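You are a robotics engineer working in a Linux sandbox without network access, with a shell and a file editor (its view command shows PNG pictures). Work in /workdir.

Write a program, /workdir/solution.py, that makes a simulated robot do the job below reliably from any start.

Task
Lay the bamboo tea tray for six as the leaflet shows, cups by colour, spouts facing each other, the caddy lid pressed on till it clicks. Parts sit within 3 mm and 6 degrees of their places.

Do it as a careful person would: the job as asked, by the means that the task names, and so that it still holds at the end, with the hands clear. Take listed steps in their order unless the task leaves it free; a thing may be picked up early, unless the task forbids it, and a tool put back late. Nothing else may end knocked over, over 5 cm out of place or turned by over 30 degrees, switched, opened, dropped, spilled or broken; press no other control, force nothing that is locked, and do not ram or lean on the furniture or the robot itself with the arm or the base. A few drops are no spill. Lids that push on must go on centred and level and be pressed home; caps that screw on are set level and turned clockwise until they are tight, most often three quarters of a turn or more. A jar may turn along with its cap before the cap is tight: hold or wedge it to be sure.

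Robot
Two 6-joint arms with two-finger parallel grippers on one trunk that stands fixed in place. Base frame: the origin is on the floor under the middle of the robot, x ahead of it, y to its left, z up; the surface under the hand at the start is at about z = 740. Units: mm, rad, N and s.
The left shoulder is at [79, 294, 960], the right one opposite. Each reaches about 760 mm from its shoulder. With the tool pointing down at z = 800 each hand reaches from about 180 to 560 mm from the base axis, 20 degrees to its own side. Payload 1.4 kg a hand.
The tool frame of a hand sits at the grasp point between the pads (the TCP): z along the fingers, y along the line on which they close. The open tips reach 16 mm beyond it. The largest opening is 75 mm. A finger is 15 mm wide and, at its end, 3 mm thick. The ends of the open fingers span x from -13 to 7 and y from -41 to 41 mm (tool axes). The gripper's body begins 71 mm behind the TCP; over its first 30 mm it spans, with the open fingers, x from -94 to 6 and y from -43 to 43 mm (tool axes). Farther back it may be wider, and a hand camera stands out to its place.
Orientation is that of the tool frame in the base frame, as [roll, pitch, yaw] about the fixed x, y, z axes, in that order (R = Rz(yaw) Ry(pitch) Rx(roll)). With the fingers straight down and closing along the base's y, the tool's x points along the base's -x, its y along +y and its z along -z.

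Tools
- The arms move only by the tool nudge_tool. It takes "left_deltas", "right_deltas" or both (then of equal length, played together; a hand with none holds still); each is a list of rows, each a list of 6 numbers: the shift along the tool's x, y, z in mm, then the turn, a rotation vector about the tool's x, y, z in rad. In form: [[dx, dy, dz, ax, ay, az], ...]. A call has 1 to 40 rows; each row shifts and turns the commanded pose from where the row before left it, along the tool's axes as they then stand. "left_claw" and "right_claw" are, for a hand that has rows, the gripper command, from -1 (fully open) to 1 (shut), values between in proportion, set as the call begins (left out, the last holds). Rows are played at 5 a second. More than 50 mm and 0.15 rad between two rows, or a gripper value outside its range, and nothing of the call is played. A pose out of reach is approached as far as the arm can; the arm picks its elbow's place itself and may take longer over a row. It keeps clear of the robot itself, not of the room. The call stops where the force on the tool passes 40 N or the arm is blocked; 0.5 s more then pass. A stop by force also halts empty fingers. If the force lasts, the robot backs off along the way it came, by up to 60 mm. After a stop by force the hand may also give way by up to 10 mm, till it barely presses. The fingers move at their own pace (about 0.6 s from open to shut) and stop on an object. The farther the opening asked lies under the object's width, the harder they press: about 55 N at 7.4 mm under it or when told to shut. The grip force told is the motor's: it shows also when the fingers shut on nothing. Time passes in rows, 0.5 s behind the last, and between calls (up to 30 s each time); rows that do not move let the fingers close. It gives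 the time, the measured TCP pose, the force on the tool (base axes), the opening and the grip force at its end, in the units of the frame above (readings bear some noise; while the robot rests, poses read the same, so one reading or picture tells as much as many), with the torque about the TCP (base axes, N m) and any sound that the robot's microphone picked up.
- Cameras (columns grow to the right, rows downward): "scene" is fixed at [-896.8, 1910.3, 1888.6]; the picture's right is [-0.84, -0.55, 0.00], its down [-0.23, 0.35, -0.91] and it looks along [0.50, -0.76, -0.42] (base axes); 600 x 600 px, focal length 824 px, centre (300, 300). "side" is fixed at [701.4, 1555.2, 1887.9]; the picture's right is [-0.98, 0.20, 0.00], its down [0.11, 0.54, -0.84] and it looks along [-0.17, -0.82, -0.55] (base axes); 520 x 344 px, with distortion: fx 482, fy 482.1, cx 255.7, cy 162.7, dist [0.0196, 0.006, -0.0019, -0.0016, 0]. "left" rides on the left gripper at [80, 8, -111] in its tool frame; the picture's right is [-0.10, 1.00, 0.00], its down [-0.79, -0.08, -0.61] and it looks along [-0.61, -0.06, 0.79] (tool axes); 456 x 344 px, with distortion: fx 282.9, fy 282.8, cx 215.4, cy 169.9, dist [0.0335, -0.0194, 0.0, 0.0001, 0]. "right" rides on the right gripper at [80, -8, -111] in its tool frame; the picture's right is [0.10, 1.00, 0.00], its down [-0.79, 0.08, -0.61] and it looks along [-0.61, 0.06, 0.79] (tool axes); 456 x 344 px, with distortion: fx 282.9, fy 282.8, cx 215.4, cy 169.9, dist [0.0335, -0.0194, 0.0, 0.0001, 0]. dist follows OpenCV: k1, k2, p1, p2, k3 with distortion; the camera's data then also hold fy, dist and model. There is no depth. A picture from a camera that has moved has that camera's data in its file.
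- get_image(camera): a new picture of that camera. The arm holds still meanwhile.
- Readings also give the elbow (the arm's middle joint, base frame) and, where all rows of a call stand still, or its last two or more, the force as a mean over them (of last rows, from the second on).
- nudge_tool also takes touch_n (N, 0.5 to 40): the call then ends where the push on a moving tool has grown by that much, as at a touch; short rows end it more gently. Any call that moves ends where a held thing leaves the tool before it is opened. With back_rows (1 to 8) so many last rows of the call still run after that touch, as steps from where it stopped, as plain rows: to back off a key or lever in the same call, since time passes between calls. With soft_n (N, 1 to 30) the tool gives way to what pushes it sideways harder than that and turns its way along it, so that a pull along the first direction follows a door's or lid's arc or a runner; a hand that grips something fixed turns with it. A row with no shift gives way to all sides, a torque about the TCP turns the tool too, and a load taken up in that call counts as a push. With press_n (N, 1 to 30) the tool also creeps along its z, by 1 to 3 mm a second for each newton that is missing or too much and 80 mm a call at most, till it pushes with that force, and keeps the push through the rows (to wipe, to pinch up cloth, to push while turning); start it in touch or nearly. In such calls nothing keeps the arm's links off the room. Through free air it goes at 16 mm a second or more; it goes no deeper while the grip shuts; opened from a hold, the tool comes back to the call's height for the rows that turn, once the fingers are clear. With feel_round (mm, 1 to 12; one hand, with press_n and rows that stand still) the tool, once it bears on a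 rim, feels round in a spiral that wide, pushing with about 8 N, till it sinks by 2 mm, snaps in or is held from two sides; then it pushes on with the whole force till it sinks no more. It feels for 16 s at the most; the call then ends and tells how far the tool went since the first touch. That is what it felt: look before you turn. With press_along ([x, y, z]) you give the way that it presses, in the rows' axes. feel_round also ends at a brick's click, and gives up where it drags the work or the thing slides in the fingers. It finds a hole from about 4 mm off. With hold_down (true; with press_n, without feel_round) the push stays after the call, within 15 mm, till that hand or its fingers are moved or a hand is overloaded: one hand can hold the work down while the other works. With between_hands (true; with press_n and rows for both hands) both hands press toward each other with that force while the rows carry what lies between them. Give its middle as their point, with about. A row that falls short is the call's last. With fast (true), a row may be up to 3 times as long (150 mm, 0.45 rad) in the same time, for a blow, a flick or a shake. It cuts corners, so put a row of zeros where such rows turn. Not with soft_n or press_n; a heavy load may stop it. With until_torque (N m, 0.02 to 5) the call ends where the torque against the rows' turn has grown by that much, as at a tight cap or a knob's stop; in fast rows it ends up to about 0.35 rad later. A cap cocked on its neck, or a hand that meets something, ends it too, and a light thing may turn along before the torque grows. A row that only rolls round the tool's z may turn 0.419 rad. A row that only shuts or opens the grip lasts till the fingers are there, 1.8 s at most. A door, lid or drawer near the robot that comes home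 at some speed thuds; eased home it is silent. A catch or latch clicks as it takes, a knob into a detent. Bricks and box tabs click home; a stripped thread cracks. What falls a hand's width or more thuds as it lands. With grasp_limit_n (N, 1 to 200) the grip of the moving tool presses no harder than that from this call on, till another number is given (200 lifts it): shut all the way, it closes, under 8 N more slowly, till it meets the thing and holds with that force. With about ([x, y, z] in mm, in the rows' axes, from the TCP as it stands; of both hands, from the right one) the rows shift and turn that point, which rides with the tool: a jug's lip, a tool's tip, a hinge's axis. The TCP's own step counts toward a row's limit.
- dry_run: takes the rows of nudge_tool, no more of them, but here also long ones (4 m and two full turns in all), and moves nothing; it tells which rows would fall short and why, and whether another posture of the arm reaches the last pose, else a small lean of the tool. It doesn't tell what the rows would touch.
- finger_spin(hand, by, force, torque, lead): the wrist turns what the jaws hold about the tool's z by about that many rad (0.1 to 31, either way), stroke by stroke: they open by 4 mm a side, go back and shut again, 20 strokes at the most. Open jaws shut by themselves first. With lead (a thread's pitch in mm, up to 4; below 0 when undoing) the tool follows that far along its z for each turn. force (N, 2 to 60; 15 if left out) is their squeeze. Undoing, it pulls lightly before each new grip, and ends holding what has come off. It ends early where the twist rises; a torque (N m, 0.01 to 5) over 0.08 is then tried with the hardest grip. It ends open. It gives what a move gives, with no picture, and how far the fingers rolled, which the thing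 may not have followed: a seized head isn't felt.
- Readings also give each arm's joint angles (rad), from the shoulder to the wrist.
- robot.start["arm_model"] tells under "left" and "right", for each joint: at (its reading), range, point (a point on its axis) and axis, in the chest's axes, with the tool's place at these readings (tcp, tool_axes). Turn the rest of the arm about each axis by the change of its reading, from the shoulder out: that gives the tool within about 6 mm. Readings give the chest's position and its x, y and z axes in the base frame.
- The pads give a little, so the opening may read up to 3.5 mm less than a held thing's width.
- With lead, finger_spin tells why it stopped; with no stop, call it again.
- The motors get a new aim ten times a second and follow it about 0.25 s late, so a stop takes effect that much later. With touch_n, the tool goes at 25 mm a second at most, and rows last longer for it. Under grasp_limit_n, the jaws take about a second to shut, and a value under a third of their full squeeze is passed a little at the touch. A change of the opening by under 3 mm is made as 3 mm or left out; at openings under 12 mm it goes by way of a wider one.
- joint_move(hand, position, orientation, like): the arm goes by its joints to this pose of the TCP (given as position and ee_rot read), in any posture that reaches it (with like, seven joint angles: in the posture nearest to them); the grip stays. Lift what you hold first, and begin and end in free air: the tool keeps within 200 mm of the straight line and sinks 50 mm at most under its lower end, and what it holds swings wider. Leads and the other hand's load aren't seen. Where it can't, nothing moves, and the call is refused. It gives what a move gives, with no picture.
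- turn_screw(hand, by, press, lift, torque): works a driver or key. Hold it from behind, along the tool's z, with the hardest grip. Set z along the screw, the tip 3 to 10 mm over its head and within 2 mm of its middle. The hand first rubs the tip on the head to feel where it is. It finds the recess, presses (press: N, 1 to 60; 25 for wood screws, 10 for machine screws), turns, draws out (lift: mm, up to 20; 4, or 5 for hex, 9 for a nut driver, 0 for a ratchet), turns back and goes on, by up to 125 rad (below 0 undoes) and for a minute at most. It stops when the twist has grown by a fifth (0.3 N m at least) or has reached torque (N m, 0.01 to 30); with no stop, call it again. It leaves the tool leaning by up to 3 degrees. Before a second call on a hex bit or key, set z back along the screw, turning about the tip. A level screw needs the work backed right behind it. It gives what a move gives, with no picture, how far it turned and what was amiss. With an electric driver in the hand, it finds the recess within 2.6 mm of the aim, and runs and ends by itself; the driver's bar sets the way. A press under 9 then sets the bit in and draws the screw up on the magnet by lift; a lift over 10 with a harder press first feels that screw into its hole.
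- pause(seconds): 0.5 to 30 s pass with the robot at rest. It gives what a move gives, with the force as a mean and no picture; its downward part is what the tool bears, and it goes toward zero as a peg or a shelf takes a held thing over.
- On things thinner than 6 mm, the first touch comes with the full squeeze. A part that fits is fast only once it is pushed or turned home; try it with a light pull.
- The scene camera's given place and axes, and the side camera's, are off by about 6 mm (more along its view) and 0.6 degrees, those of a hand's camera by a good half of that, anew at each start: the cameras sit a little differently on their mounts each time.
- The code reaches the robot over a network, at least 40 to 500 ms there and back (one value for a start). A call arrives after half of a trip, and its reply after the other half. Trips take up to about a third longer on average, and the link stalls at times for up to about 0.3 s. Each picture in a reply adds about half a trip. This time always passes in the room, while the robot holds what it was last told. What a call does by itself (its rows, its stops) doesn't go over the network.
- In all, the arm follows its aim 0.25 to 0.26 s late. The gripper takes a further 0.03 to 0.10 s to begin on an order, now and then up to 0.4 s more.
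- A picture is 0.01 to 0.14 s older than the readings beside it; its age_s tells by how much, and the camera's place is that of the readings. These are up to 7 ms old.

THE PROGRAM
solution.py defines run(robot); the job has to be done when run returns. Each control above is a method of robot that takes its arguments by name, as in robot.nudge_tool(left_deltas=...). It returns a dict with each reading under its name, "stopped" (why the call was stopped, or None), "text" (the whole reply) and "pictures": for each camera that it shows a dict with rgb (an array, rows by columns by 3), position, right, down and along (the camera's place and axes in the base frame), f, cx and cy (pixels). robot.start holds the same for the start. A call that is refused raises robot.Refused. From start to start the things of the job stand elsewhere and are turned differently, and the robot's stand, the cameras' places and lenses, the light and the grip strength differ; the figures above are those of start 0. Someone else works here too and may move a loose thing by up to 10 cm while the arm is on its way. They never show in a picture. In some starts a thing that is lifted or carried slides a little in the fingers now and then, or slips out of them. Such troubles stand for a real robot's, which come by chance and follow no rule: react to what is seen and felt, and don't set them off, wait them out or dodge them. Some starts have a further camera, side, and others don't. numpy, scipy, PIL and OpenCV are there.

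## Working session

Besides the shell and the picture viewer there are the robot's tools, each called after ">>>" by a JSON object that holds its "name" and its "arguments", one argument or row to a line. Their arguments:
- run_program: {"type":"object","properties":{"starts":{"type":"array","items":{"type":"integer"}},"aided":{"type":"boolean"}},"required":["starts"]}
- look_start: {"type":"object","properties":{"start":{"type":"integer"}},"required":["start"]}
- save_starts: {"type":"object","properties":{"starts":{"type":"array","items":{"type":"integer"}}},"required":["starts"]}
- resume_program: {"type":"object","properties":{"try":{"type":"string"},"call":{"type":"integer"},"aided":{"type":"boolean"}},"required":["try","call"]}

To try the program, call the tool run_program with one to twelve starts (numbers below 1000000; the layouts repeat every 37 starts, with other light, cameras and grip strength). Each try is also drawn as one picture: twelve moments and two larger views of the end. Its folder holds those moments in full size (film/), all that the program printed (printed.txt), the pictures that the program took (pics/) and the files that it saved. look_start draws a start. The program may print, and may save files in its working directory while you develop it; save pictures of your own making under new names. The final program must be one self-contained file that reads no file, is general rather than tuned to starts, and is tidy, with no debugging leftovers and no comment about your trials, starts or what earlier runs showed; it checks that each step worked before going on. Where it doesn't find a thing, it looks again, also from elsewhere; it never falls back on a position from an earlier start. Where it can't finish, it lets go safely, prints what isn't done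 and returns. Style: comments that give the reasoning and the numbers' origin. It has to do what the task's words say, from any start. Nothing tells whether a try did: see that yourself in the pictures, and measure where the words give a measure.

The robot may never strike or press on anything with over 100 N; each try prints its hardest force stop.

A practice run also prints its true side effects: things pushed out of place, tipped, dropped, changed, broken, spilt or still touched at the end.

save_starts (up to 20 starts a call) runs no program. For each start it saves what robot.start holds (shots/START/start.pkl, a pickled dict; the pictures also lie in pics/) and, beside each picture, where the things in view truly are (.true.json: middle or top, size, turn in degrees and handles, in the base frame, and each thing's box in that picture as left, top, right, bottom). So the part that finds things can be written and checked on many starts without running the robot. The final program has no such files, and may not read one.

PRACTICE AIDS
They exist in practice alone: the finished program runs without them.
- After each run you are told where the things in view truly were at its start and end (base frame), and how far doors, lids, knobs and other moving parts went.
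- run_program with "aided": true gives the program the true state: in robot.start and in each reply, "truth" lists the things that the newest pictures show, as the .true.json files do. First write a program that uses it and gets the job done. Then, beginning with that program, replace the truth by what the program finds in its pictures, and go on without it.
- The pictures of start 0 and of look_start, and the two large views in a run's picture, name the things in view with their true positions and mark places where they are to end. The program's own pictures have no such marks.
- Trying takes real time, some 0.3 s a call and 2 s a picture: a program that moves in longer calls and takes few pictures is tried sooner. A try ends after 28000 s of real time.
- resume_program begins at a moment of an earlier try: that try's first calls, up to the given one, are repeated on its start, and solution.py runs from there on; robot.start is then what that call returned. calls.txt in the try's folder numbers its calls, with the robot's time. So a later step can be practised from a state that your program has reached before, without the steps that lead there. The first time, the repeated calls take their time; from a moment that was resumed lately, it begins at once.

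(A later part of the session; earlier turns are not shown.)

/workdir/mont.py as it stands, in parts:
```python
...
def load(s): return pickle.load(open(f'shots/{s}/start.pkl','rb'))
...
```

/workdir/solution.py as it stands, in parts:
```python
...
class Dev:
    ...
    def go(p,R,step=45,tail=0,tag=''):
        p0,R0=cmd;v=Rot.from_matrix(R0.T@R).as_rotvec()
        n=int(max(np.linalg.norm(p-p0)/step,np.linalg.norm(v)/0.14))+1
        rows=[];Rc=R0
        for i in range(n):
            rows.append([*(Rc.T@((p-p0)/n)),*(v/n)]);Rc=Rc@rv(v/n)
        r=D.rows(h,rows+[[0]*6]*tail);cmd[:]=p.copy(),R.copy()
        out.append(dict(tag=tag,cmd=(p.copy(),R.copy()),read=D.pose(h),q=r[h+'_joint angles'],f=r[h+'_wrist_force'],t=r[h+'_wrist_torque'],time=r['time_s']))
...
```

```bash
cd /workdir
mkdir -p src; cat > src/10_geometry.py <<'E'
import math
from collections import namedtuple

import cv2
import numpy as np

# ---------------------------------------------------------------------------
# Geometry. Poses are 4x4 matrices in the base frame; units are mm and rad.
# ---------------------------------------------------------------------------

TABLE = 740.0
UP = np.array([0.0, 0.0, 1.0])


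def rot(vector):
    return cv2.Rodrigues(np.asarray(vector, float))[0]


def turn_of(matrix):
    """Rotation vector of a rotation matrix (exact for small turns too)."""
    sine = 0.5 * np.array([matrix[2, 1] - matrix[1, 2], matrix[0, 2] - matrix[2, 0],
                           matrix[1, 0] - matrix[0, 1]])
    size = np.linalg.norm(sine)
    angle = math.atan2(size, 0.5 * (np.trace(matrix) - 1))
    if angle > 3.0:
        return cv2.Rodrigues(np.ascontiguousarray(matrix))[0].ravel()
    return sine * (angle / size if size > 1e-12 else 1.0)


def rpy(roll, pitch, yaw):
    return rot([0, 0, yaw]) @ rot([0, pitch, 0]) @ rot([roll, 0, 0])


def pose(place=(0, 0, 0), axes=None):
    result = np.eye(4)
    result[:3, 3] = place
    if axes is not None:
        result[:3, :3] = axes
    return result


def upright(place, yaw=0.0):
    return pose(place, rot([0, 0, yaw]))


def inverse(a):
    return pose(-a[:3, 3] @ a[:3, :3], a[:3, :3].T)


def apply(a, points):
    return np.asarray(points, float) @ a[:3, :3].T + a[:3, 3]


def shifted(a, shift):
    return pose(a[:3, 3] + shift, a[:3, :3])


def blend(a, b, share):
    turn = turn_of(a[:3, :3].T @ b[:3, :3])
    return pose(a[:3, 3] + share * (b[:3, 3] - a[:3, 3]), a[:3, :3] @ rot(share * turn))


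def yaw_of(a):
    return math.atan2(a[1, 0], a[0, 0])


def lean_of(a):
    return math.acos(min(1.0, a[2, 2]))


def wrap(angle):
    return (angle + math.pi) % (2 * math.pi) - math.pi


def flat_distance(a, b):
    return math.hypot(a[0, 3] - b[0, 3], a[1, 3] - b[1, 3])


def tool_pose(place, heading, tilt):
    """Fingers down, the camera looking along `heading`, tips tilted forward by `tilt`."""
    return pose(place, rpy(0, -tilt, heading) @ np.diag([-1.0, 1.0, -1.0]))


def circle(count):
    angles = np.arange(count) * 2 * math.pi / count
    return np.stack([np.cos(angles), np.sin(angles), 0 * angles], 1)


class Unknown:
    """A vector that is estimated from pictures, with its prior mean and spread."""

    def __init__(self, spread):
        self.spread = np.array(spread, float)
        self.value = np.zeros(len(spread))
        self.mean = np.zeros(len(spread))


class Trouble(Exception):
    """A step did not go as planned; the caller looks again and retries."""


E
cat > src/20_arm.py <<'E'
# ---------------------------------------------------------------------------
# The arms. Joint vectors are (azimuth, shoulder, elbow, pitch, side, roll).
# ---------------------------------------------------------------------------

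# Link lengths, from robot.start["arm_model"].
SHOULDER_OUT, UPPER_ARM, FOREARM, WRIST_LINK, FOREARM_KINK = 20.0, 264.0, 252.2, 74.0, 0.24
WRIST_IN_TOOL = np.array([-44.0, 0.0, -166.3])
# The joints' ranges, less a margin for their zero errors and for friction.
JOINT_LOW = np.array([-2.0, -1.0, 0.58, -1.40, -1.30, -1.90])
JOINT_HIGH = np.array([2.0, 1.9, 2.90, 1.44, 1.30, 1.90])
# How far a joint's command leads before friction lets it move, measured with
# slow steps to and fro. The shoulder's share grows with the load on it.
FRICTION = np.array([0.0038, 0.0155, 0.0100, 0.0075, 0.0065, 0.0065])
LEVERS = np.array([450.0, 450.0, 350.0, 240.0, 170.0, 60.0])  # mm at the tips per rad
OPENING = 75.0


class Arm:
    """One arm: its kinematics, their calibration, and moves that allow for friction."""

    def __init__(self, robot, name):
        self.robot, self.name = robot, name
        self.sign = 1 if name == "left" else -1
        self.base = np.array([60.0, 300.0 * self.sign, 960.0])
        # The camera's place in the tool frame, as the robot reports it.
        self.told_mount = pose([80.4, 7.9 * self.sign, -110.75 - 0.85 * self.sign],
                               rpy(-0.6587, 0, math.pi / 2 + 0.0976 * self.sign))
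        self.mount_error = Unknown([3.0, 2.5, 3.5, 0.004, 0.004, 0.004])
        # Six zero errors, then the sag of shoulder, elbow and both wrist joints.
        self.joint_error = Unknown([0.03] * 6 + [0.01] * 4)
        self.local_error = np.zeros(6)  # what the latest picture added to these
        self.lead = np.zeros(6)  # command minus reading, joint by joint
        self.heard = ""
        self.take_reading(robot.start)

    def forward(self, q):
        azimuth, shoulder, elbow, pitch, side, roll = q
        upper = math.pi / 2 - shoulder
        fore = upper - elbow + FOREARM_KINK
        tilt = math.pi - shoulder - elbow - pitch
        out = (SHOULDER_OUT + UPPER_ARM * math.cos(upper) + FOREARM * math.cos(fore)
               + WRIST_LINK * math.sin(tilt))
        up = UPPER_ARM * math.sin(upper) + FOREARM * math.sin(fore) - WRIST_LINK * math.cos(tilt)
        axes = (rot([0, 0, azimuth]) @ rot([0, -tilt, 0]) @ rot([side, 0, 0])
                @ rot([0, 0, -roll])) * [-1, 1, -1]
        wrist = self.base + [out * math.cos(azimuth), out * math.sin(azimuth), up]
        return pose(wrist - axes @ WRIST_IN_TOOL, axes)

    def joints(self, tool):
        """Inverse kinematics; beyond the reach the elbow comes out straight."""
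        x, y, z = tool[:3, 3] + tool[:3, :3] @ WRIST_IN_TOOL - self.base
        azimuth = math.atan2(y, x)
        cos, sin = math.cos(azimuth), math.sin(azimuth)
        (bx, by, bz), (fx, fy, fz) = tool[:3, 0], tool[:3, 2]
        side = math.asin(max(-1.0, min(1.0, fy * cos - fx * sin)))
        tilt = math.atan2(fx * cos + fy * sin, -fz)
        out = math.hypot(x, y) - WRIST_LINK * math.sin(tilt) - SHOULDER_OUT
        up = z + WRIST_LINK * math.cos(tilt)
        bend = math.acos(max(-1.0, min(1.0, (out * out + up * up - UPPER_ARM ** 2 - FOREARM ** 2)
                                       / (2 * UPPER_ARM * FOREARM))))
        shoulder = math.pi / 2 - math.atan2(up, out) - math.atan2(
            FOREARM * math.sin(bend), UPPER_ARM + FOREARM * math.cos(bend))
        elbow = bend + FOREARM_KINK
        ahead = -(bx * cos + by * sin) * math.cos(tilt) - bz * math.sin(tilt)
        roll = math.atan2((by * cos - bx * sin) / max(math.cos(side), 1e-6), ahead)
        return np.array([azimuth, shoulder, elbow, math.pi - tilt - shoulder - elbow, side, roll])

    def reaches(self, tool, margin=0.0):
        q = self.joints(tool)
        return bool(np.all(q > JOINT_LOW + margin) and np.all(q < JOINT_HIGH - margin))

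    def error_at(self, q):
        """True joint angles minus read ones: zero errors, and sag in step with the weight's lever."""
        value = self.joint_error.value
        fore = math.sin(q[1] + q[2] - FOREARM_KINK)
        hand = math.sin(q[1] + q[2] + q[3])
        loads = [math.sin(q[1]) + 0.6 * fore + 0.2 * hand - 1.0, fore + 0.3 * hand - 1.0,
                 hand - 0.3, math.sin(q[4])]
        return value[:6] + np.concatenate([[0], value[6:] * loads, [0]])

    def mount(self):
        error = self.mount_error.value
        return pose(self.told_mount[:3, 3] + error[:3], rot(error[3:]) @ self.told_mount[:3, :3])

    def tool(self):
        """Where the tool truly is, as far as is known."""
        return self.forward(self.q + self.error_at(self.q) + self.local_error)

    def reading_for(self, tool):
        true = self.joints(tool) - self.local_error
        return true - self.error_at(true - self.error_at(true))

    def take_reading(self, reply):
        self.q = self.joints(pose(reply[self.name + "_position"], rpy(*reply[self.name + "_ee_rot"])))
        self.width = reply[self.name + "_width"]
        self.force = np.array(reply[self.name + "_wrist_force"])

    def friction(self, q):
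        band = FRICTION.copy()
        band[1] *= 0.6 + 0.7 * math.sin(max(q[1], 0.0))
        return band

    def play(self, commands, start, **options):
        """Send commanded joint vectors as rows; `start` is the command as it stands."""
        rows, last = [], self.forward(start)
        for command in commands:
            goal = self.forward(command)
            step = inverse(last) @ goal
            parts = 1 + int(max(np.linalg.norm(step[:3, 3]) / 49, np.linalg.norm(turn_of(step[:3, :3])) / 0.147))
            for between in [blend(last, goal, (i + 1) / parts) for i in range(parts)]:
                step = inverse(last) @ between
                rows.append([*step[:3, 3].tolist(), *turn_of(step[:3, :3]).tolist()])
                last = between
        options = {self.name + "_claw" if key == "claw" else key: value for key, value in options.items()}
        for first in range(0, len(rows), 40):
            reply = self.robot.nudge_tool(**{self.name + "_deltas": rows[first:first + 40]}, **options)
            self.take_reading(reply)
            self.heard = reply["text"]
            if reply["stopped"] or "out of reach" in reply["text"]:
                return False
        return True

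    def follow(self, tools, touching=False, **options):
        """Move through these tool poses, one row each; False if the robot stopped early.

        Each joint's command leads by its friction in the way the joint is to go.
        When `touching`, the lead beyond friction is a spring's load against the
        thing touched, and is kept so that the next move takes it off again."""
        before, start = self.q, self.q + self.lead
        lead, anchor, commands = self.lead, self.q, []
        for tool in tools:
            goal = self.reading_for(tool)
            band = self.friction(goal)
            moving = np.abs(goal - anchor) * LEVERS > 0.3
            lead = np.where(moving, np.sign(goal - anchor) * band, np.clip(lead, -band, band))
            anchor = np.where(moving, goal, anchor)
            commands.append(goal + lead)
        completed = self.play(commands, start, **options)
        if not completed:
            self.lead = np.zeros(6)
        elif touching:
            self.lead = commands[-1] - self.q
        else:
            went_along = (self.q - before) * np.sign(lead) > 0.004
            self.lead = np.where(went_along, lead, np.clip(commands[-1] - self.q, -band, band))
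        return completed

    def glide(self, waypoints, pace=40.0, **options):
        """Move along straight pieces through the waypoints, easing off at the end."""
        tools, last = [], self.tool()
        for goal in waypoints:
            turn = np.linalg.norm(turn_of(last[:3, :3].T @ goal[:3, :3]))
            length = max(np.linalg.norm(goal[:3, 3] - last[:3, 3]), 320 * turn)
            parts = 1 + int(length / pace)
            tools += [blend(last, goal, (i + 1) / parts) for i in range(parts)]
            if goal is waypoints[-1] and length / parts > 8:
                tools.insert(-1, blend(last, goal, 1 - 0.2 / parts))
            last = goal
        return self.follow(tools, **options)

    def settle(self, goal, within, tries=4):
        """Creep to a pose until the readings are `within` mm of it sideways."""
        for _ in range(tries):
            now = self.tool()
            miss = goal[:3, 3] - now[:3, 3]
            if (math.hypot(miss[0], miss[1]) < within and abs(miss[2]) < 1.5 * within
                    and np.linalg.norm(turn_of(now[:3, :3].T @ goal[:3, :3])) < 0.015):
                return True
            self.glide([goal], pace=15)
        return False

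    def grip(self, width, rows=2, **options):
        """Set the fingers' opening with the arm's command at rest."""
        command = self.q + self.lead
        self.play([command] * rows, command, claw=claw_for(width), **options)
        self.lead = command - self.q


def claw_for(width):
    return float(np.clip(1 - 2 * width / OPENING, -1, 1))


E
cat > e4.py <<'E'
import pickle
SURVEY=[((300,140,965),-0.55,0.05,75),((340,-30,900),-0.25,0.3,75),((440,130,920),-1.3,0.1,75),
        ((520,190,915),0.9,0.2,13),((480,290,920),0.0,0.25,13),((320,320,970),0.0,0.05,13),((310,190,960),1.25,0.0,13)]
def run(robot):
    np.set_printoptions(precision=1,suppress=True,linewidth=200)
    arms=[Arm(robot,'left'),Arm(robot,'right')];log=[]
    def park(a): return tool_pose((270,330*a.sign,950),0,0.1)
    arms[1].glide([park(arms[1])])
    for a in arms:
        log.append(dict(h=a.name,pic=robot.start['pictures'][a.name],w=robot.start[a.name+'_width']))
        for (x,y,z),hd,t,w in SURVEY:
            g=tool_pose((x,y*a.sign,z),hd*a.sign,t)
            ok=a.glide([g],claw=claw_for(w));e=a.tool()[:3,3]-g[:3,3]
            r=robot.get_image(camera=a.name)
            log.append(dict(h=a.name,pic=r['pictures'][a.name],w=a.width,q=a.q,lead=a.lead,e=e))
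            if not ok: print(a.name,'short',x,y,z)
        a.glide([park(a)])
    pickle.dump(log,open('log.pkl','wb'))
E
cat src/10* src/20* e4.py > solution.py; python3 - <<'E'
import pickle,numpy as np
from solution import *
np.set_printoptions(precision=2,suppress=True,linewidth=200)
class R: start=pickle.load(open('shots/2/start.pkl','rb'))
a=Arm(R,'left');print(a.q,R.start['left_joint angles'])
for i in range(3):
    q=np.random.uniform(JOINT_LOW,JOINT_HIGH)*[1,.3,.7,1,1,1]+[0,.3,0,0,0,0];print(q,a.joints(a.forward(q))-q)
for (x,y,z),hd,t,w in SURVEY: g=tool_pose((x,y,z),hd,t);print(a.joints(g),a.reaches(g))
for r in pickle.load(open('runs/006_start0/log.pkl','rb'))[::2]:
    h=r['cam'];p=r['pictures'][h];T=pose(r[h+'_position'],rpy(*r[h+'_ee_rot']));print(h,apply(inverse(T),p['position']))
E
```

```text
[0.65 0.09 1.63 1.42 0.02 0.65] [-0.653, 0.086, 0.0, 1.632, 1.415, 1.587, -0.649]
[ 0.37  0.53  1.14  1.07 -1.25  1.82] [-0.  0.  0. -0.  0. -0.]
[ 1.65  0.4   2.03 -0.56 -1.15 -0.28] [ 0. -0.  0.  0.  0.  0.]
[-0.07  0.13  1.57  0.11 -1.09 -1.31] [-0. -0.  0.  0.  0.  0.]
[-0.58  0.18  1.68  1.23  0.   -0.03] True
[-0.88  0.56  1.41  0.93  0.17 -0.61] True
[-0.47  0.64  1.21  1.23 -0.07  0.83] True
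[-0.22  0.86  0.84  1.35  0.18 -1.11] True
[-0.02  0.52  1.38  0.98  0.01 -0.02] True
[ 0.07  0.08  1.78  1.24 -0.    0.07] True
[-0.25  0.01  1.9   1.24  0.   -1.5 ] True
left [  80.44    7.99 -111.82]
left [  80.46    7.81 -112.03]
left [  80.34    7.91 -112.1 ]
right [  81.59   -7.52 -110.32]
right [  81.63   -7.42 -109.93]
right [  81.47   -7.42 -109.9 ]
left [  79.79    7.93 -111.17]
left [  79.97    7.35 -111.21]
```

>>> {"name": "run_program", "arguments": {
  "starts": [1,2,5,6,11,12,13,16,17,20,21,23]
}}

```text
start 1: the program ran to its end; ended at 45 s after 31 calls; force stops 0; side effects: none; picture: runs/008_start1/film.png
truly, at the start (base frame, mm): bamboo tea tray middle [375.0, -55.0, 759.0], turned -90.0 degrees; cup stand middle [257.0, 140.0, 748.0], turned -86.0 degrees; green tea cup middle [300.0, -342.0, 758.0], turned 6.0 degrees; cup stand middle [260.0, -262.0, 748.0], turned -102.0 degrees; white tea cup middle [338.0, 241.0, 758.0], turned -71.0 degrees; cup stand middle [356.0, 151.0, 748.0], turned -81.0 degrees; blue tea cup middle [428.0, -345.0, 758.0], turned -88.0 degrees; cup stand middle [401.0, -266.0, 748.0], turned -108.0 degrees; blue tea cup middle [419.0, 245.0, 758.0], turned -96.0 degrees; cup stand middle [486.0, 352.0, 748.0], turned 5.0 degrees; green tea cup middle [194.0, -343.0, 758.0], turned -81.0 degrees; cup stand middle [485.0, -455.0, 748.0], turned 123.0 degrees; white tea cup middle [242.0, 239.0, 758.0], turned -112.0 degrees; clay teapot middle [681.0, 243.0, 771.0], turned -163.0 degrees; tea infuser middle [266.0, 325.0, 762.0], turned 128.0 degrees; teapot lid middle [477.0, 149.0, 755.0], turned 47.0 degrees
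truly, at the end (base frame, mm): bamboo tea tray middle [375.0, -55.0, 759.0], turned -90.0 degrees; cup stand middle [257.0, 140.0, 748.0], turned -86.0 degrees; green tea cup middle [300.0, -342.0, 758.0], turned 6.0 degrees; cup stand middle [260.0, -262.0, 748.0], turned -102.0 degrees; white tea cup middle [338.0, 241.0, 758.0], turned -71.0 degrees; cup stand middle [356.0, 151.0, 748.0], turned -81.0 degrees; blue tea cup middle [428.0, -345.0, 758.0], turned -88.0 degrees; cup stand middle [401.0, -266.0, 748.0], turned -108.0 degrees; blue tea cup middle [419.0, 245.0, 758.0], turned -96.0 degrees; cup stand middle [486.0, 352.0, 748.0], turned 5.0 degrees; green tea cup middle [194.0, -343.0, 758.0], turned -81.0 degrees; cup stand middle [485.0, -455.0, 748.0], turned 123.0 degrees; white tea cup middle [242.0, 239.0, 758.0], turned -112.0 degrees; clay teapot middle [681.0, 243.0, 771.0], turned -163.0 degrees; tea infuser middle [266.0, 325.0, 762.0], turned 128.0 degrees; teapot lid middle [477.0, 149.0, 755.0], turned 47.0 degrees

start 2: the program ran to its end; ended at 58 s after 31 calls; force stops 0; side effects: none; picture: runs/008_start2/film.png
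truly, at the start (base frame, mm): bamboo tea tray middle [452.0, -16.0, 759.0], turned -89.0 degrees; cup stand middle [387.0, 189.0, 748.0], turned -106.0 degrees; green tea cup middle [408.0, -306.0, 758.0], turned -157.0 degrees; cup stand middle [389.0, -222.0, 748.0], turned -65.0 degrees; white tea cup middle [445.0, 297.0, 758.0], turned 36.0 degrees; cup stand middle [689.0, 294.0, 748.0], turned 114.0 degrees; blue tea cup middle [484.0, -326.0, 758.0], turned -90.0 degrees; cup stand middle [569.0, -388.0, 748.0], turned 152.0 degrees; blue tea cup middle [529.0, 415.0, 758.0], turned -50.0 degrees; cup stand middle [490.0, 203.0, 748.0], turned -80.0 degrees; green tea cup middle [286.0, -237.0, 758.0], turned -59.0 degrees; cup stand middle [497.0, -226.0, 748.0], turned -100.0 degrees; white tea cup middle [293.0, 303.0, 758.0], turned -117.0 degrees; clay teapot middle [392.0, 383.0, 771.0], turned 0.0 degrees; tea infuser middle [290.0, 402.0, 762.0], turned -35.0 degrees; teapot lid middle [585.0, 200.0, 755.0], turned 10.0 degrees
truly, at the end (base frame, mm): bamboo tea tray middle [452.0, -16.0, 759.0], turned -89.0 degrees; cup stand middle [387.0, 189.0, 748.0], turned -106.0 degrees; green tea cup middle [408.0, -306.0, 758.0], turned -157.0 degrees; cup stand middle [389.0, -222.0, 748.0], turned -65.0 degrees; white tea cup middle [445.0, 297.0, 758.0], turned 36.0 degrees; cup stand middle [689.0, 294.0, 748.0], turned 114.0 degrees; blue tea cup middle [484.0, -326.0, 758.0], turned -90.0 degrees; cup stand middle [569.0, -388.0, 748.0], turned 152.0 degrees; blue tea cup middle [529.0, 415.0, 758.0], turned -50.0 degrees; cup stand middle [490.0, 203.0, 748.0], turned -80.0 degrees; green tea cup middle [286.0, -237.0, 758.0], turned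 -59.0 degrees; cup stand middle [497.0, -226.0, 748.0], turned -100.0 degrees; white tea cup middle [293.0, 303.0, 758.0], turned -117.0 degrees; clay teapot middle [392.0, 383.0, 771.0], turned 0.0 degrees; tea infuser middle [290.0, 402.0, 762.0], turned -35.0 degrees; teapot lid middle [585.0, 200.0, 755.0], turned 10.0 degrees

start 5: the program ran to its end; ended at 50 s after 31 calls; force stops 0; side effects: none; picture: runs/008_start5/film.png
truly, at the start (base frame, mm): bamboo tea tray middle [375.0, -105.0, 759.0], turned -90.0 degrees; cup stand middle [275.0, 101.0, 748.0], turned -80.0 degrees; green tea cup middle [360.0, -388.0, 758.0], turned 177.0 degrees; cup stand middle [249.0, -328.0, 748.0], turned -4.0 degrees; white tea cup middle [327.0, 174.0, 758.0], turned -91.0 degrees; cup stand middle [369.0, 99.0, 748.0], turned -94.0 degrees; blue tea cup middle [510.0, -498.0, 758.0], turned 90.0 degrees; cup stand middle [345.0, -313.0, 748.0], turned -90.0 degrees; blue tea cup middle [433.0, 190.0, 758.0], turned -83.0 degrees; cup stand middle [580.0, 260.0, 748.0], turned 3.0 degrees; green tea cup middle [241.0, -419.0, 758.0], turned -58.0 degrees; cup stand middle [433.0, -310.0, 748.0], turned -101.0 degrees; white tea cup middle [229.0, 190.0, 758.0], turned -85.0 degrees; clay teapot middle [357.0, 280.0, 771.0], turned 3.0 degrees; tea infuser middle [234.0, 324.0, 762.0], turned -94.0 degrees; teapot lid middle [500.0, 95.0, 755.0], turned -82.0 degrees
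truly, at the end (base frame, mm): bamboo tea tray middle [375.0, -105.0, 759.0], turned -90.0 degrees; cup stand middle [275.0, 101.0, 748.0], turned -80.0 degrees; green tea cup middle [360.0, -388.0, 758.0], turned 177.0 degrees; cup stand middle [249.0, -328.0, 748.0], turned -4.0 degrees; white tea cup middle [327.0, 174.0, 758.0], turned -91.0 degrees; cup stand middle [369.0, 99.0, 748.0], turned -94.0 degrees; blue tea cup middle [510.0, -498.0, 758.0], turned 90.0 degrees; cup stand middle [345.0, -313.0, 748.0], turned -90.0 degrees; blue tea cup middle [433.0, 190.0, 758.0], turned -83.0 degrees; cup stand middle [580.0, 260.0, 748.0], turned 3.0 degrees; green tea cup middle [241.0, -419.0, 758.0], turned -58.0 degrees; cup stand middle [433.0, -310.0, 748.0], turned -101.0 degrees; white tea cup middle [229.0, 190.0, 758.0], turned -85.0 degrees; clay teapot middle [357.0, 280.0, 771.0], turned 3.0 degrees; tea infuser middle [234.0, 324.0, 762.0], turned -94.0 degrees; teapot lid middle [500.0, 95.0, 755.0], turned -82.0 degrees

start 6: the program ran to its end; ended at 52 s after 31 calls; force stops 0; side effects: none; picture: runs/008_start6/film.png
truly, at the start (base frame, mm): bamboo tea tray middle [459.0, -114.0, 759.0], turned -91.0 degrees; cup stand middle [263.0, 13.0, 748.0], turned -177.0 degrees; green tea cup middle [434.0, -413.0, 758.0], turned -18.0 degrees; cup stand middle [337.0, -325.0, 748.0], turned 37.0 degrees; white tea cup middle [377.0, 192.0, 758.0], turned -21.0 degrees; cup stand middle [359.0, 97.0, 748.0], turned -82.0 degrees; blue tea cup middle [517.0, -402.0, 758.0], turned 103.0 degrees; cup stand middle [556.0, -478.0, 748.0], turned 2.0 degrees; blue tea cup middle [510.0, 208.0, 758.0], turned -89.0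 degrees; cup stand middle [477.0, 133.0, 748.0], turned -100.0 degrees; green tea cup middle [321.0, -405.0, 758.0], turned -90.0 degrees; cup stand middle [482.0, -322.0, 748.0], turned -95.0 degrees; white tea cup middle [287.0, 192.0, 758.0], turned 173.0 degrees; clay teapot middle [384.0, 283.0, 771.0], turned 11.0 degrees; tea infuser middle [608.0, 276.0, 762.0], turned 81.0 degrees; teapot lid middle [569.0, 86.0, 755.0], turned 90.0 degrees
truly, at the end (base frame, mm): bamboo tea tray middle [459.0, -114.0, 759.0], turned -91.0 degrees; cup stand middle [263.0, 13.0, 748.0], turned -177.0 degrees; green tea cup middle [434.0, -413.0, 758.0], turned -18.0 degrees; cup stand middle [337.0, -325.0, 748.0], turned 37.0 degrees; white tea cup middle [377.0, 192.0, 758.0], turned -21.0 degrees; cup stand middle [359.0, 97.0, 748.0], turned -82.0 degrees; blue tea cup middle [517.0, -402.0, 758.0], turned 103.0 degrees; cup stand middle [556.0, -478.0, 748.0], turned 2.0 degrees; blue tea cup middle [510.0, 208.0, 758.0], turned -89.0 degrees; cup stand middle [477.0, 133.0, 748.0], turned -100.0 degrees; green tea cup middle [321.0, -405.0, 758.0], turned -90.0 degrees; cup stand middle [482.0, -322.0, 748.0], turned -95.0 degrees; white tea cup middle [287.0, 192.0, 758.0], turned 173.0 degrees; clay teapot middle [384.0, 283.0, 771.0], turned 11.0 degrees; tea infuser middle [608.0, 276.0, 762.0], turned 81.0 degrees; teapot lid middle [569.0, 86.0, 755.0], turned 90.0 degrees

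start 11: the program ran to its end; ended at 44 s after 31 calls; force stops 0; side effects: none; picture: runs/008_start11/film.png
truly, at the start (base frame, mm): bamboo tea tray middle [468.0, -11.0, 759.0], turned -90.0 degrees; cup stand middle [297.0, 206.0, 748.0], turned 164.0 degrees; green tea cup middle [407.0, -297.0, 758.0], turned 91.0 degrees; cup stand middle [311.0, -214.0, 748.0], turned -90.0 degrees; white tea cup middle [359.0, 392.0, 758.0], turned -55.0 degrees; cup stand middle [394.0, 197.0, 748.0], turned -159.0 degrees; blue tea cup middle [509.0, -398.0, 758.0], turned 153.0 degrees; cup stand middle [408.0, -210.0, 748.0], turned 2.0 degrees; blue tea cup middle [480.0, 343.0, 758.0], turned -93.0 degrees; cup stand middle [484.0, 239.0, 748.0], turned -94.0 degrees; green tea cup middle [328.0, -288.0, 758.0], turned -91.0 degrees; cup stand middle [498.0, -213.0, 748.0], turned -99.0 degrees; white tea cup middle [276.0, 320.0, 758.0], turned 16.0 degrees; clay teapot middle [690.0, 344.0, 771.0], turned 173.0 degrees; tea infuser middle [368.0, 296.0, 762.0], turned -97.0 degrees; teapot lid middle [592.0, 212.0, 755.0], turned 35.0 degrees
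truly, at the end (base frame, mm): bamboo tea tray middle [468.0, -11.0, 759.0], turned -90.0 degrees; cup stand middle [297.0, 206.0, 748.0], turned 164.0 degrees; green tea cup middle [407.0, -297.0, 758.0], turned 91.0 degrees; cup stand middle [311.0, -214.0, 748.0], turned -90.0 degrees; white tea cup middle [359.0, 392.0, 758.0], turned -55.0 degrees; cup stand middle [394.0, 197.0, 748.0], turned -159.0 degrees; blue tea cup middle [509.0, -398.0, 758.0], turned 153.0 degrees; cup stand middle [408.0, -210.0, 748.0], turned 2.0 degrees; blue tea cup middle [480.0, 343.0, 758.0], turned -93.0 degrees; cup stand middle [484.0, 239.0, 748.0], turned -94.0 degrees; green tea cup middle [328.0, -288.0, 758.0], turned -91.0 degrees; cup stand middle [498.0, -213.0, 748.0], turned -99.0 degrees; white tea cup middle [276.0, 320.0, 758.0], turned 16.0 degrees; clay teapot middle [690.0, 344.0, 771.0], turned 173.0 degrees; tea infuser middle [368.0, 296.0, 762.0], turned -97.0 degrees; teapot lid middle [592.0, 212.0, 755.0], turned 35.0 degrees

start 12: the program ran to its end; ended at 48 s after 31 calls; force stops 0; side effects: none; picture: runs/008_start12/film.png
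truly, at the start (base frame, mm): bamboo tea tray middle [475.0, -55.0, 759.0], turned -90.0 degrees; cup stand middle [595.0, 150.0, 748.0], turned 68.0 degrees; green tea cup middle [445.0, -380.0, 758.0], turned 96.0 degrees; cup stand middle [365.0, -260.0, 748.0], turned -95.0 degrees; white tea cup middle [454.0, 240.0, 758.0], turned -84.0 degrees; cup stand middle [488.0, 167.0, 748.0], turned -89.0 degrees; blue tea cup middle [519.0, -365.0, 758.0], turned -77.0 degrees; cup stand middle [453.0, -261.0, 748.0], turned -88.0 degrees; blue tea cup middle [664.0, 309.0, 758.0], turned -12.0 degrees; cup stand middle [528.0, 251.0, 748.0], turned -99.0 degrees; green tea cup middle [368.0, -354.0, 758.0], turned -90.0 degrees; cup stand middle [534.0, -267.0, 748.0], turned -109.0 degrees; white tea cup middle [344.0, 172.0, 758.0], turned 177.0 degrees; clay teapot middle [443.0, 336.0, 771.0], turned 7.0 degrees; tea infuser middle [323.0, 249.0, 762.0], turned 128.0 degrees; teapot lid middle [754.0, 234.0, 755.0], turned -17.0 degrees
truly, at the end (base frame, mm): bamboo tea tray middle [475.0, -55.0, 759.0], turned -90.0 degrees; cup stand middle [595.0, 150.0, 748.0], turned 68.0 degrees; green tea cup middle [445.0, -380.0, 758.0], turned 96.0 degrees; cup stand middle [365.0, -260.0, 748.0], turned -95.0 degrees; white tea cup middle [454.0, 240.0, 758.0], turned -84.0 degrees; cup stand middle [488.0, 167.0, 748.0], turned -89.0 degrees; blue tea cup middle [519.0, -365.0, 758.0], turned -77.0 degrees; cup stand middle [453.0, -261.0, 748.0], turned -88.0 degrees; blue tea cup middle [664.0, 309.0, 758.0], turned -12.0 degrees; cup stand middle [528.0, 251.0, 748.0], turned -99.0 degrees; green tea cup middle [368.0, -354.0, 758.0], turned -90.0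 degrees; cup stand middle [534.0, -267.0, 748.0], turned -109.0 degrees; white tea cup middle [344.0, 172.0, 758.0], turned 177.0 degrees; clay teapot middle [443.0, 336.0, 771.0], turned 7.0 degrees; tea infuser middle [323.0, 249.0, 762.0], turned 128.0 degrees; teapot lid middle [754.0, 234.0, 755.0], turned -17.0 degrees

start 13: the program ran to its end; ended at 46 s after 31 calls; force stops 0; side effects: none; picture: runs/008_start13/film.png
truly, at the start (base frame, mm): bamboo tea tray middle [348.0, 2.0, 759.0], turned -90.0 degrees; cup stand middle [314.0, 207.0, 748.0], turned -14.0 degrees; green tea cup middle [352.0, -279.0, 758.0], turned -174.0 degrees; cup stand middle [240.0, -235.0, 748.0], turned -80.0 degrees; white tea cup middle [235.0, 315.0, 758.0], turned 106.0 degrees; cup stand middle [428.0, 318.0, 748.0], turned -175.0 degrees; blue tea cup middle [434.0, -350.0, 758.0], turned 167.0 degrees; cup stand middle [336.0, -195.0, 748.0], turned 5.0 degrees; blue tea cup middle [348.0, 301.0, 758.0], turned -65.0 degrees; cup stand middle [543.0, 371.0, 748.0], turned -7.0 degrees; green tea cup middle [231.0, -319.0, 758.0], turned -98.0 degrees; cup stand middle [430.0, -220.0, 748.0], turned -82.0 degrees; white tea cup middle [229.0, 222.0, 758.0], turned 99.0 degrees; clay teapot middle [347.0, 414.0, 771.0], turned 173.0 degrees; tea infuser middle [409.0, 208.0, 762.0], turned -121.0 degrees; teapot lid middle [486.0, 206.0, 755.0], turned -81.0 degrees
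truly, at the end (base frame, mm): bamboo tea tray middle [348.0, 2.0, 759.0], turned -90.0 degrees; cup stand middle [314.0, 207.0, 748.0], turned -14.0 degrees; green tea cup middle [352.0, -279.0, 758.0], turned -174.0 degrees; cup stand middle [240.0, -235.0, 748.0], turned -80.0 degrees; white tea cup middle [235.0, 315.0, 758.0], turned 106.0 degrees; cup stand middle [428.0, 318.0, 748.0], turned -175.0 degrees; blue tea cup middle [434.0, -350.0, 758.0], turned 167.0 degrees; cup stand middle [336.0, -195.0, 748.0], turned 5.0 degrees; blue tea cup middle [348.0, 301.0, 758.0], turned -65.0 degrees; cup stand middle [543.0, 371.0, 748.0], turned -7.0 degrees; green tea cup middle [231.0, -319.0, 758.0], turned -98.0 degrees; cup stand middle [430.0, -220.0, 748.0], turned -82.0 degrees; white tea cup middle [229.0, 222.0, 758.0], turned 99.0 degrees; clay teapot middle [347.0, 414.0, 771.0], turned 173.0 degrees; tea infuser middle [409.0, 208.0, 762.0], turned -121.0 degrees; teapot lid middle [486.0, 206.0, 755.0], turned -81.0 degrees

start 16: the program ran to its end; ended at 54 s after 31 calls; force stops 0; side effects: none; picture: runs/008_start16/film.png
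truly, at the start (base frame, mm): bamboo tea tray middle [459.0, -26.0, 759.0], turned 0.0 degrees; cup stand middle [353.0, 166.0, 748.0], turned -92.0 degrees; green tea cup middle [429.0, -252.0, 758.0], turned -69.0 degrees; cup stand middle [325.0, -221.0, 748.0], turned 138.0 degrees; white tea cup middle [492.0, 175.0, 758.0], turned -70.0 degrees; cup stand middle [675.0, 368.0, 748.0], turned -8.0 degrees; blue tea cup middle [557.0, -347.0, 758.0], turned -52.0 degrees; cup stand middle [651.0, -461.0, 748.0], turned -132.0 degrees; blue tea cup middle [467.0, 280.0, 758.0], turned -83.0 degrees; cup stand middle [710.0, 205.0, 748.0], turned 83.0 degrees; green tea cup middle [373.0, -337.0, 758.0], turned 180.0 degrees; cup stand middle [512.0, -249.0, 748.0], turned -88.0 degrees; white tea cup middle [339.0, 246.0, 758.0], turned -103.0 degrees; clay teapot middle [460.0, 356.0, 771.0], turned -2.0 degrees; tea infuser middle [337.0, 365.0, 762.0], turned -151.0 degrees; teapot lid middle [616.0, 154.0, 755.0], turned -90.0 degrees
truly, at the end (base frame, mm): bamboo tea tray middle [459.0, -26.0, 759.0], turned 0.0 degrees; cup stand middle [353.0, 166.0, 748.0], turned -92.0 degrees; green tea cup middle [429.0, -252.0, 758.0], turned -69.0 degrees; cup stand middle [325.0, -221.0, 748.0], turned 138.0 degrees; white tea cup middle [492.0, 175.0, 758.0], turned -70.0 degrees; cup stand middle [675.0, 368.0, 748.0], turned -8.0 degrees; blue tea cup middle [557.0, -347.0, 758.0], turned -52.0 degrees; cup stand middle [651.0, -461.0, 748.0], turned -132.0 degrees; blue tea cup middle [467.0, 280.0, 758.0], turned -83.0 degrees; cup stand middle [710.0, 205.0, 748.0], turned 83.0 degrees; green tea cup middle [373.0, -337.0, 758.0], turned 180.0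 degrees; cup stand middle [512.0, -249.0, 748.0], turned -88.0 degrees; white tea cup middle [339.0, 246.0, 758.0], turned -103.0 degrees; clay teapot middle [460.0, 356.0, 771.0], turned -2.0 degrees; tea infuser middle [337.0, 365.0, 762.0], turned -151.0 degrees; teapot lid middle [616.0, 154.0, 755.0], turned -90.0 degrees

start 17: the program ran to its end; ended at 50 s after 31 calls; force stops 0; side effects: none; picture: runs/008_start17/film.png
truly, at the start (base frame, mm): bamboo tea tray middle [492.0, -109.0, 759.0], turned -89.0 degrees; cup stand middle [335.0, 136.0, 748.0], turned -93.0 degrees; green tea cup middle [467.0, -404.0, 758.0], turned -90.0 degrees; cup stand middle [358.0, -325.0, 748.0], turned 89.0 degrees; white tea cup middle [433.0, 185.0, 758.0], turned -22.0 degrees; cup stand middle [474.0, 95.0, 748.0], turned -73.0 degrees; blue tea cup middle [548.0, -448.0, 758.0], turned -80.0 degrees; cup stand middle [440.0, -315.0, 748.0], turned -84.0 degrees; blue tea cup middle [521.0, 181.0, 758.0], turned 15.0 degrees; cup stand middle [627.0, 298.0, 748.0], turned -76.0 degrees; green tea cup middle [378.0, -415.0, 758.0], turned 93.0 degrees; cup stand middle [693.0, -531.0, 748.0], turned -9.0 degrees; white tea cup middle [350.0, 233.0, 758.0], turned 102.0 degrees; clay teapot middle [475.0, 290.0, 771.0], turned 15.0 degrees; tea infuser middle [343.0, 315.0, 762.0], turned -109.0 degrees; teapot lid middle [604.0, 115.0, 755.0], turned -75.0 degrees
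truly, at the end (base frame, mm): bamboo tea tray middle [492.0, -109.0, 759.0], turned -89.0 degrees; cup stand middle [335.0, 136.0, 748.0], turned -93.0 degrees; green tea cup middle [467.0, -404.0, 758.0], turned -90.0 degrees; cup stand middle [358.0, -325.0, 748.0], turned 89.0 degrees; white tea cup middle [433.0, 185.0, 758.0], turned -22.0 degrees; cup stand middle [474.0, 95.0, 748.0], turned -73.0 degrees; blue tea cup middle [548.0, -448.0, 758.0], turned -80.0 degrees; cup stand middle [440.0, -315.0, 748.0], turned -84.0 degrees; blue tea cup middle [521.0, 181.0, 758.0], turned 15.0 degrees; cup stand middle [627.0, 298.0, 748.0], turned -76.0 degrees; green tea cup middle [378.0, -415.0, 758.0], turned 93.0 degrees; cup stand middle [693.0, -531.0, 748.0], turned -9.0 degrees; white tea cup middle [350.0, 233.0, 758.0], turned 102.0 degrees; clay teapot middle [475.0, 290.0, 771.0], turned 15.0 degrees; tea infuser middle [343.0, 315.0, 762.0], turned -109.0 degrees; teapot lid middle [604.0, 115.0, 755.0], turned -75.0 degrees

start 20: the program ran to its end; ended at 44 s after 31 calls; force stops 0; side effects: none; picture: runs/008_start20/film.png
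truly, at the start (base frame, mm): bamboo tea tray middle [443.0, -6.0, 759.0], turned -94.0 degrees; cup stand middle [299.0, 200.0, 748.0], turned -7.0 degrees; green tea cup middle [412.0, -294.0, 758.0], turned -81.0 degrees; cup stand middle [307.0, -217.0, 748.0], turned -90.0 degrees; white tea cup middle [354.0, 277.0, 758.0], turned -84.0 degrees; cup stand middle [528.0, 409.0, 748.0], turned 70.0 degrees; blue tea cup middle [487.0, -297.0, 758.0], turned -91.0 degrees; cup stand middle [401.0, -215.0, 748.0], turned -80.0 degrees; blue tea cup middle [534.0, 299.0, 758.0], turned -74.0 degrees; cup stand middle [451.0, 226.0, 748.0], turned 176.0 degrees; green tea cup middle [321.0, -284.0, 758.0], turned -180.0 degrees; cup stand middle [486.0, -210.0, 748.0], turned -94.0 degrees; white tea cup middle [282.0, 322.0, 758.0], turned 13.0 degrees; clay teapot middle [395.0, 380.0, 771.0], turned 179.0 degrees; tea infuser middle [272.0, 405.0, 762.0], turned 95.0 degrees; teapot lid middle [556.0, 213.0, 755.0], turned -111.0 degrees
truly, at the end (base frame, mm): bamboo tea tray middle [443.0, -6.0, 759.0], turned -94.0 degrees; cup stand middle [299.0, 200.0, 748.0], turned -7.0 degrees; green tea cup middle [412.0, -294.0, 758.0], turned -81.0 degrees; cup stand middle [307.0, -217.0, 748.0], turned -90.0 degrees; white tea cup middle [354.0, 277.0, 758.0], turned -84.0 degrees; cup stand middle [528.0, 409.0, 748.0], turned 70.0 degrees; blue tea cup middle [487.0, -297.0, 758.0], turned -91.0 degrees; cup stand middle [401.0, -215.0, 748.0], turned -80.0 degrees; blue tea cup middle [534.0, 299.0, 758.0], turned -74.0 degrees; cup stand middle [451.0, 226.0, 748.0], turned 176.0 degrees; green tea cup middle [321.0, -284.0, 758.0], turned -180.0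 degrees; cup stand middle [486.0, -210.0, 748.0], turned -94.0 degrees; white tea cup middle [282.0, 322.0, 758.0], turned 13.0 degrees; clay teapot middle [395.0, 380.0, 771.0], turned 179.0 degrees; tea infuser middle [272.0, 405.0, 762.0], turned 95.0 degrees; teapot lid middle [556.0, 213.0, 755.0], turned -111.0 degrees

start 21: the program ran to its end; ended at 52 s after 31 calls; force stops 0; side effects: none; picture: runs/008_start21/film.png
truly, at the start (base frame, mm): bamboo tea tray middle [417.0, -10.0, 759.0], turned 171.0 degrees; cup stand middle [301.0, 206.0, 748.0], turned -81.0 degrees; green tea cup middle [426.0, -335.0, 758.0], turned -88.0 degrees; cup stand middle [317.0, -229.0, 748.0], turned -79.0 degrees; white tea cup middle [342.0, 290.0, 758.0], turned 63.0 degrees; cup stand middle [553.0, 218.0, 748.0], turned 177.0 degrees; blue tea cup middle [467.0, -243.0, 758.0], turned -11.0 degrees; cup stand middle [395.0, -217.0, 748.0], turned -90.0 degrees; blue tea cup middle [412.0, 213.0, 758.0], turned 1.0 degrees; cup stand middle [433.0, 298.0, 748.0], turned -128.0 degrees; green tea cup middle [348.0, -309.0, 758.0], turned -78.0 degrees; cup stand middle [626.0, -349.0, 748.0], turned -92.0 degrees; white tea cup middle [266.0, 301.0, 758.0], turned -177.0 degrees; clay teapot middle [455.0, 391.0, 771.0], turned 3.0 degrees; tea infuser middle [353.0, 417.0, 762.0], turned -83.0 degrees; teapot lid middle [681.0, 281.0, 755.0], turned 172.0 degrees
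truly, at the end (base frame, mm): bamboo tea tray middle [417.0, -10.0, 759.0], turned 171.0 degrees; cup stand middle [301.0, 206.0, 748.0], turned -81.0 degrees; green tea cup middle [426.0, -335.0, 758.0], turned -88.0 degrees; cup stand middle [317.0, -229.0, 748.0], turned -79.0 degrees; white tea cup middle [342.0, 290.0, 758.0], turned 63.0 degrees; cup stand middle [553.0, 218.0, 748.0], turned 177.0 degrees; blue tea cup middle [467.0, -243.0, 758.0], turned -11.0 degrees; cup stand middle [395.0, -217.0, 748.0], turned -90.0 degrees; blue tea cup middle [412.0, 213.0, 758.0], turned 1.0 degrees; cup stand middle [433.0, 298.0, 748.0], turned -128.0 degrees; green tea cup middle [348.0, -309.0, 758.0], turned -78.0 degrees; cup stand middle [626.0, -349.0, 748.0], turned -92.0 degrees; white tea cup middle [266.0, 301.0, 758.0], turned -177.0 degrees; clay teapot middle [455.0, 391.0, 771.0], turned 3.0 degrees; tea infuser middle [353.0, 417.0, 762.0], turned -83.0 degrees; teapot lid middle [681.0, 281.0, 755.0], turned 172.0 degrees

start 23: the program ran to its end; ended at 51 s after 31 calls; force stops 0; side effects: none; picture: runs/008_start23/film.png
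truly, at the start (base frame, mm): bamboo tea tray middle [440.0, -1.0, 759.0], turned -91.0 degrees; cup stand middle [298.0, 389.0, 748.0], turned -66.0 degrees; green tea cup middle [407.0, -301.0, 758.0], turned -99.0 degrees; cup stand middle [299.0, -211.0, 748.0], turned -152.0 degrees; white tea cup middle [300.0, 215.0, 758.0], turned -88.0 degrees; cup stand middle [399.0, 202.0, 748.0], turned -86.0 degrees; blue tea cup middle [490.0, -269.0, 758.0], turned 88.0 degrees; cup stand middle [387.0, -212.0, 748.0], turned -96.0 degrees; blue tea cup middle [414.0, 292.0, 758.0], turned -69.0 degrees; cup stand middle [489.0, 198.0, 748.0], turned -92.0 degrees; green tea cup middle [288.0, -327.0, 758.0], turned -98.0 degrees; cup stand middle [630.0, -317.0, 748.0], turned 24.0 degrees; white tea cup middle [303.0, 299.0, 758.0], turned -101.0 degrees; clay teapot middle [582.0, 392.0, 771.0], turned 90.0 degrees; tea infuser middle [432.0, 412.0, 762.0], turned 124.0 degrees; teapot lid middle [687.0, 276.0, 755.0], turned -45.0 degrees
truly, at the end (base frame, mm): bamboo tea tray middle [440.0, -1.0, 759.0], turned -91.0 degrees; cup stand middle [298.0, 389.0, 748.0], turned -66.0 degrees; green tea cup middle [407.0, -301.0, 758.0], turned -99.0 degrees; cup stand middle [299.0, -211.0, 748.0], turned -152.0 degrees; white tea cup middle [300.0, 215.0, 758.0], turned -88.0 degrees; cup stand middle [399.0, 202.0, 748.0], turned -86.0 degrees; blue tea cup middle [490.0, -269.0, 758.0], turned 88.0 degrees; cup stand middle [387.0, -212.0, 748.0], turned -96.0 degrees; blue tea cup middle [414.0, 292.0, 758.0], turned -69.0 degrees; cup stand middle [489.0, 198.0, 748.0], turned -92.0 degrees; green tea cup middle [288.0, -327.0, 758.0], turned -98.0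 degrees; cup stand middle [630.0, -317.0, 748.0], turned 24.0 degrees; white tea cup middle [303.0, 299.0, 758.0], turned -101.0 degrees; clay teapot middle [582.0, 392.0, 771.0], turned 90.0 degrees; tea infuser middle [432.0, 412.0, 762.0], turned 124.0 degrees; teapot lid middle [687.0, 276.0, 755.0], turned -45.0 degrees
```

```bash
cd /workdir; ls -l --time-style=full-iso runs/008*/solution.py runs/008*/log.pkl | awk '{print $7,$9}'; python3 - <<'E'
import pickle,glob,numpy as np
E=np.array([[r['e'] for r in pickle.load(open(f,'rb')) if 'e' in r] for f in glob.glob('runs/008*/log.pkl')])
np.set_printoptions(precision=1,suppress=True,linewidth=200)
print(np.c_[E.mean(0),E.std(0)])
E
```

```text
20:50:21.466254247 runs/008_start1/log.pkl
20:49:16.503446924 runs/008_start1/solution.py
20:50:19.386254340 runs/008_start11/log.pkl
20:49:14.060768318 runs/008_start11/solution.py
20:49:40.330256094 runs/008_start12/log.pkl
20:48:29.242621098 runs/008_start12/solution.py
20:49:44.490255907 runs/008_start13/log.pkl
20:48:33.237442353 runs/008_start13/solution.py
20:49:53.694255494 runs/008_start16/log.pkl
20:48:33.946883054 runs/008_start16/solution.py
20:49:06.434257616 runs/008_start17/log.pkl
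20:47:48.854339418 runs/008_start17/solution.py
20:50:37.146253543 runs/008_start2/log.pkl
20:49:18.732316361 runs/008_start2/solution.py
20:49:00.526257882 runs/008_start20/log.pkl
20:47:48.754071851 runs/008_start20/solution.py
20:49:07.422257572 runs/008_start21/log.pkl
20:47:49.074408661 runs/008_start21/solution.py
20:49:50.310255646 runs/008_start23/log.pkl
20:48:34.064148115 runs/008_start23/solution.py
20:49:06.854257598 runs/008_start5/log.pkl
20:47:48.971027787 runs/008_start5/solution.py
20:50:32.234253763 runs/008_start6/log.pkl
20:49:19.226128053 runs/008_start6/solution.py
[[-0.2  0.3 -0.   0.9  0.9  0.7]
 [ 0.3 -0.3 -0.8  1.6  1.6  1.2]
 [-1.  -0.8  0.3  1.   1.1  0.9]
 [ 0.5  0.3 -0.1  0.7  0.9  0.5]
 [-0.3 -0.1 -0.2  0.8  1.   0.7]
 [-0.5 -0.3  0.1  1.2  1.   0.7]
 [-0.9  1.5 -0.5  2.   1.2  1. ]
 [-0.  -0.5 -0.5  1.3  1.3  1.2]
 [-0.5  0.9  0.5  1.6  1.5  1.2]
 [-1.1  0.8 -0.5  1.   1.4  0.8]
 [ 0.3  0.  -0.1  0.7  1.3  0.9]
 [-0.   0.4 -0.2  0.7  0.9  0.7]
 [-1.  -0.1  0.3  1.3  1.3  1. ]
 [-0.3 -1.5 -0.8  1.7  0.8  0.8]]
```

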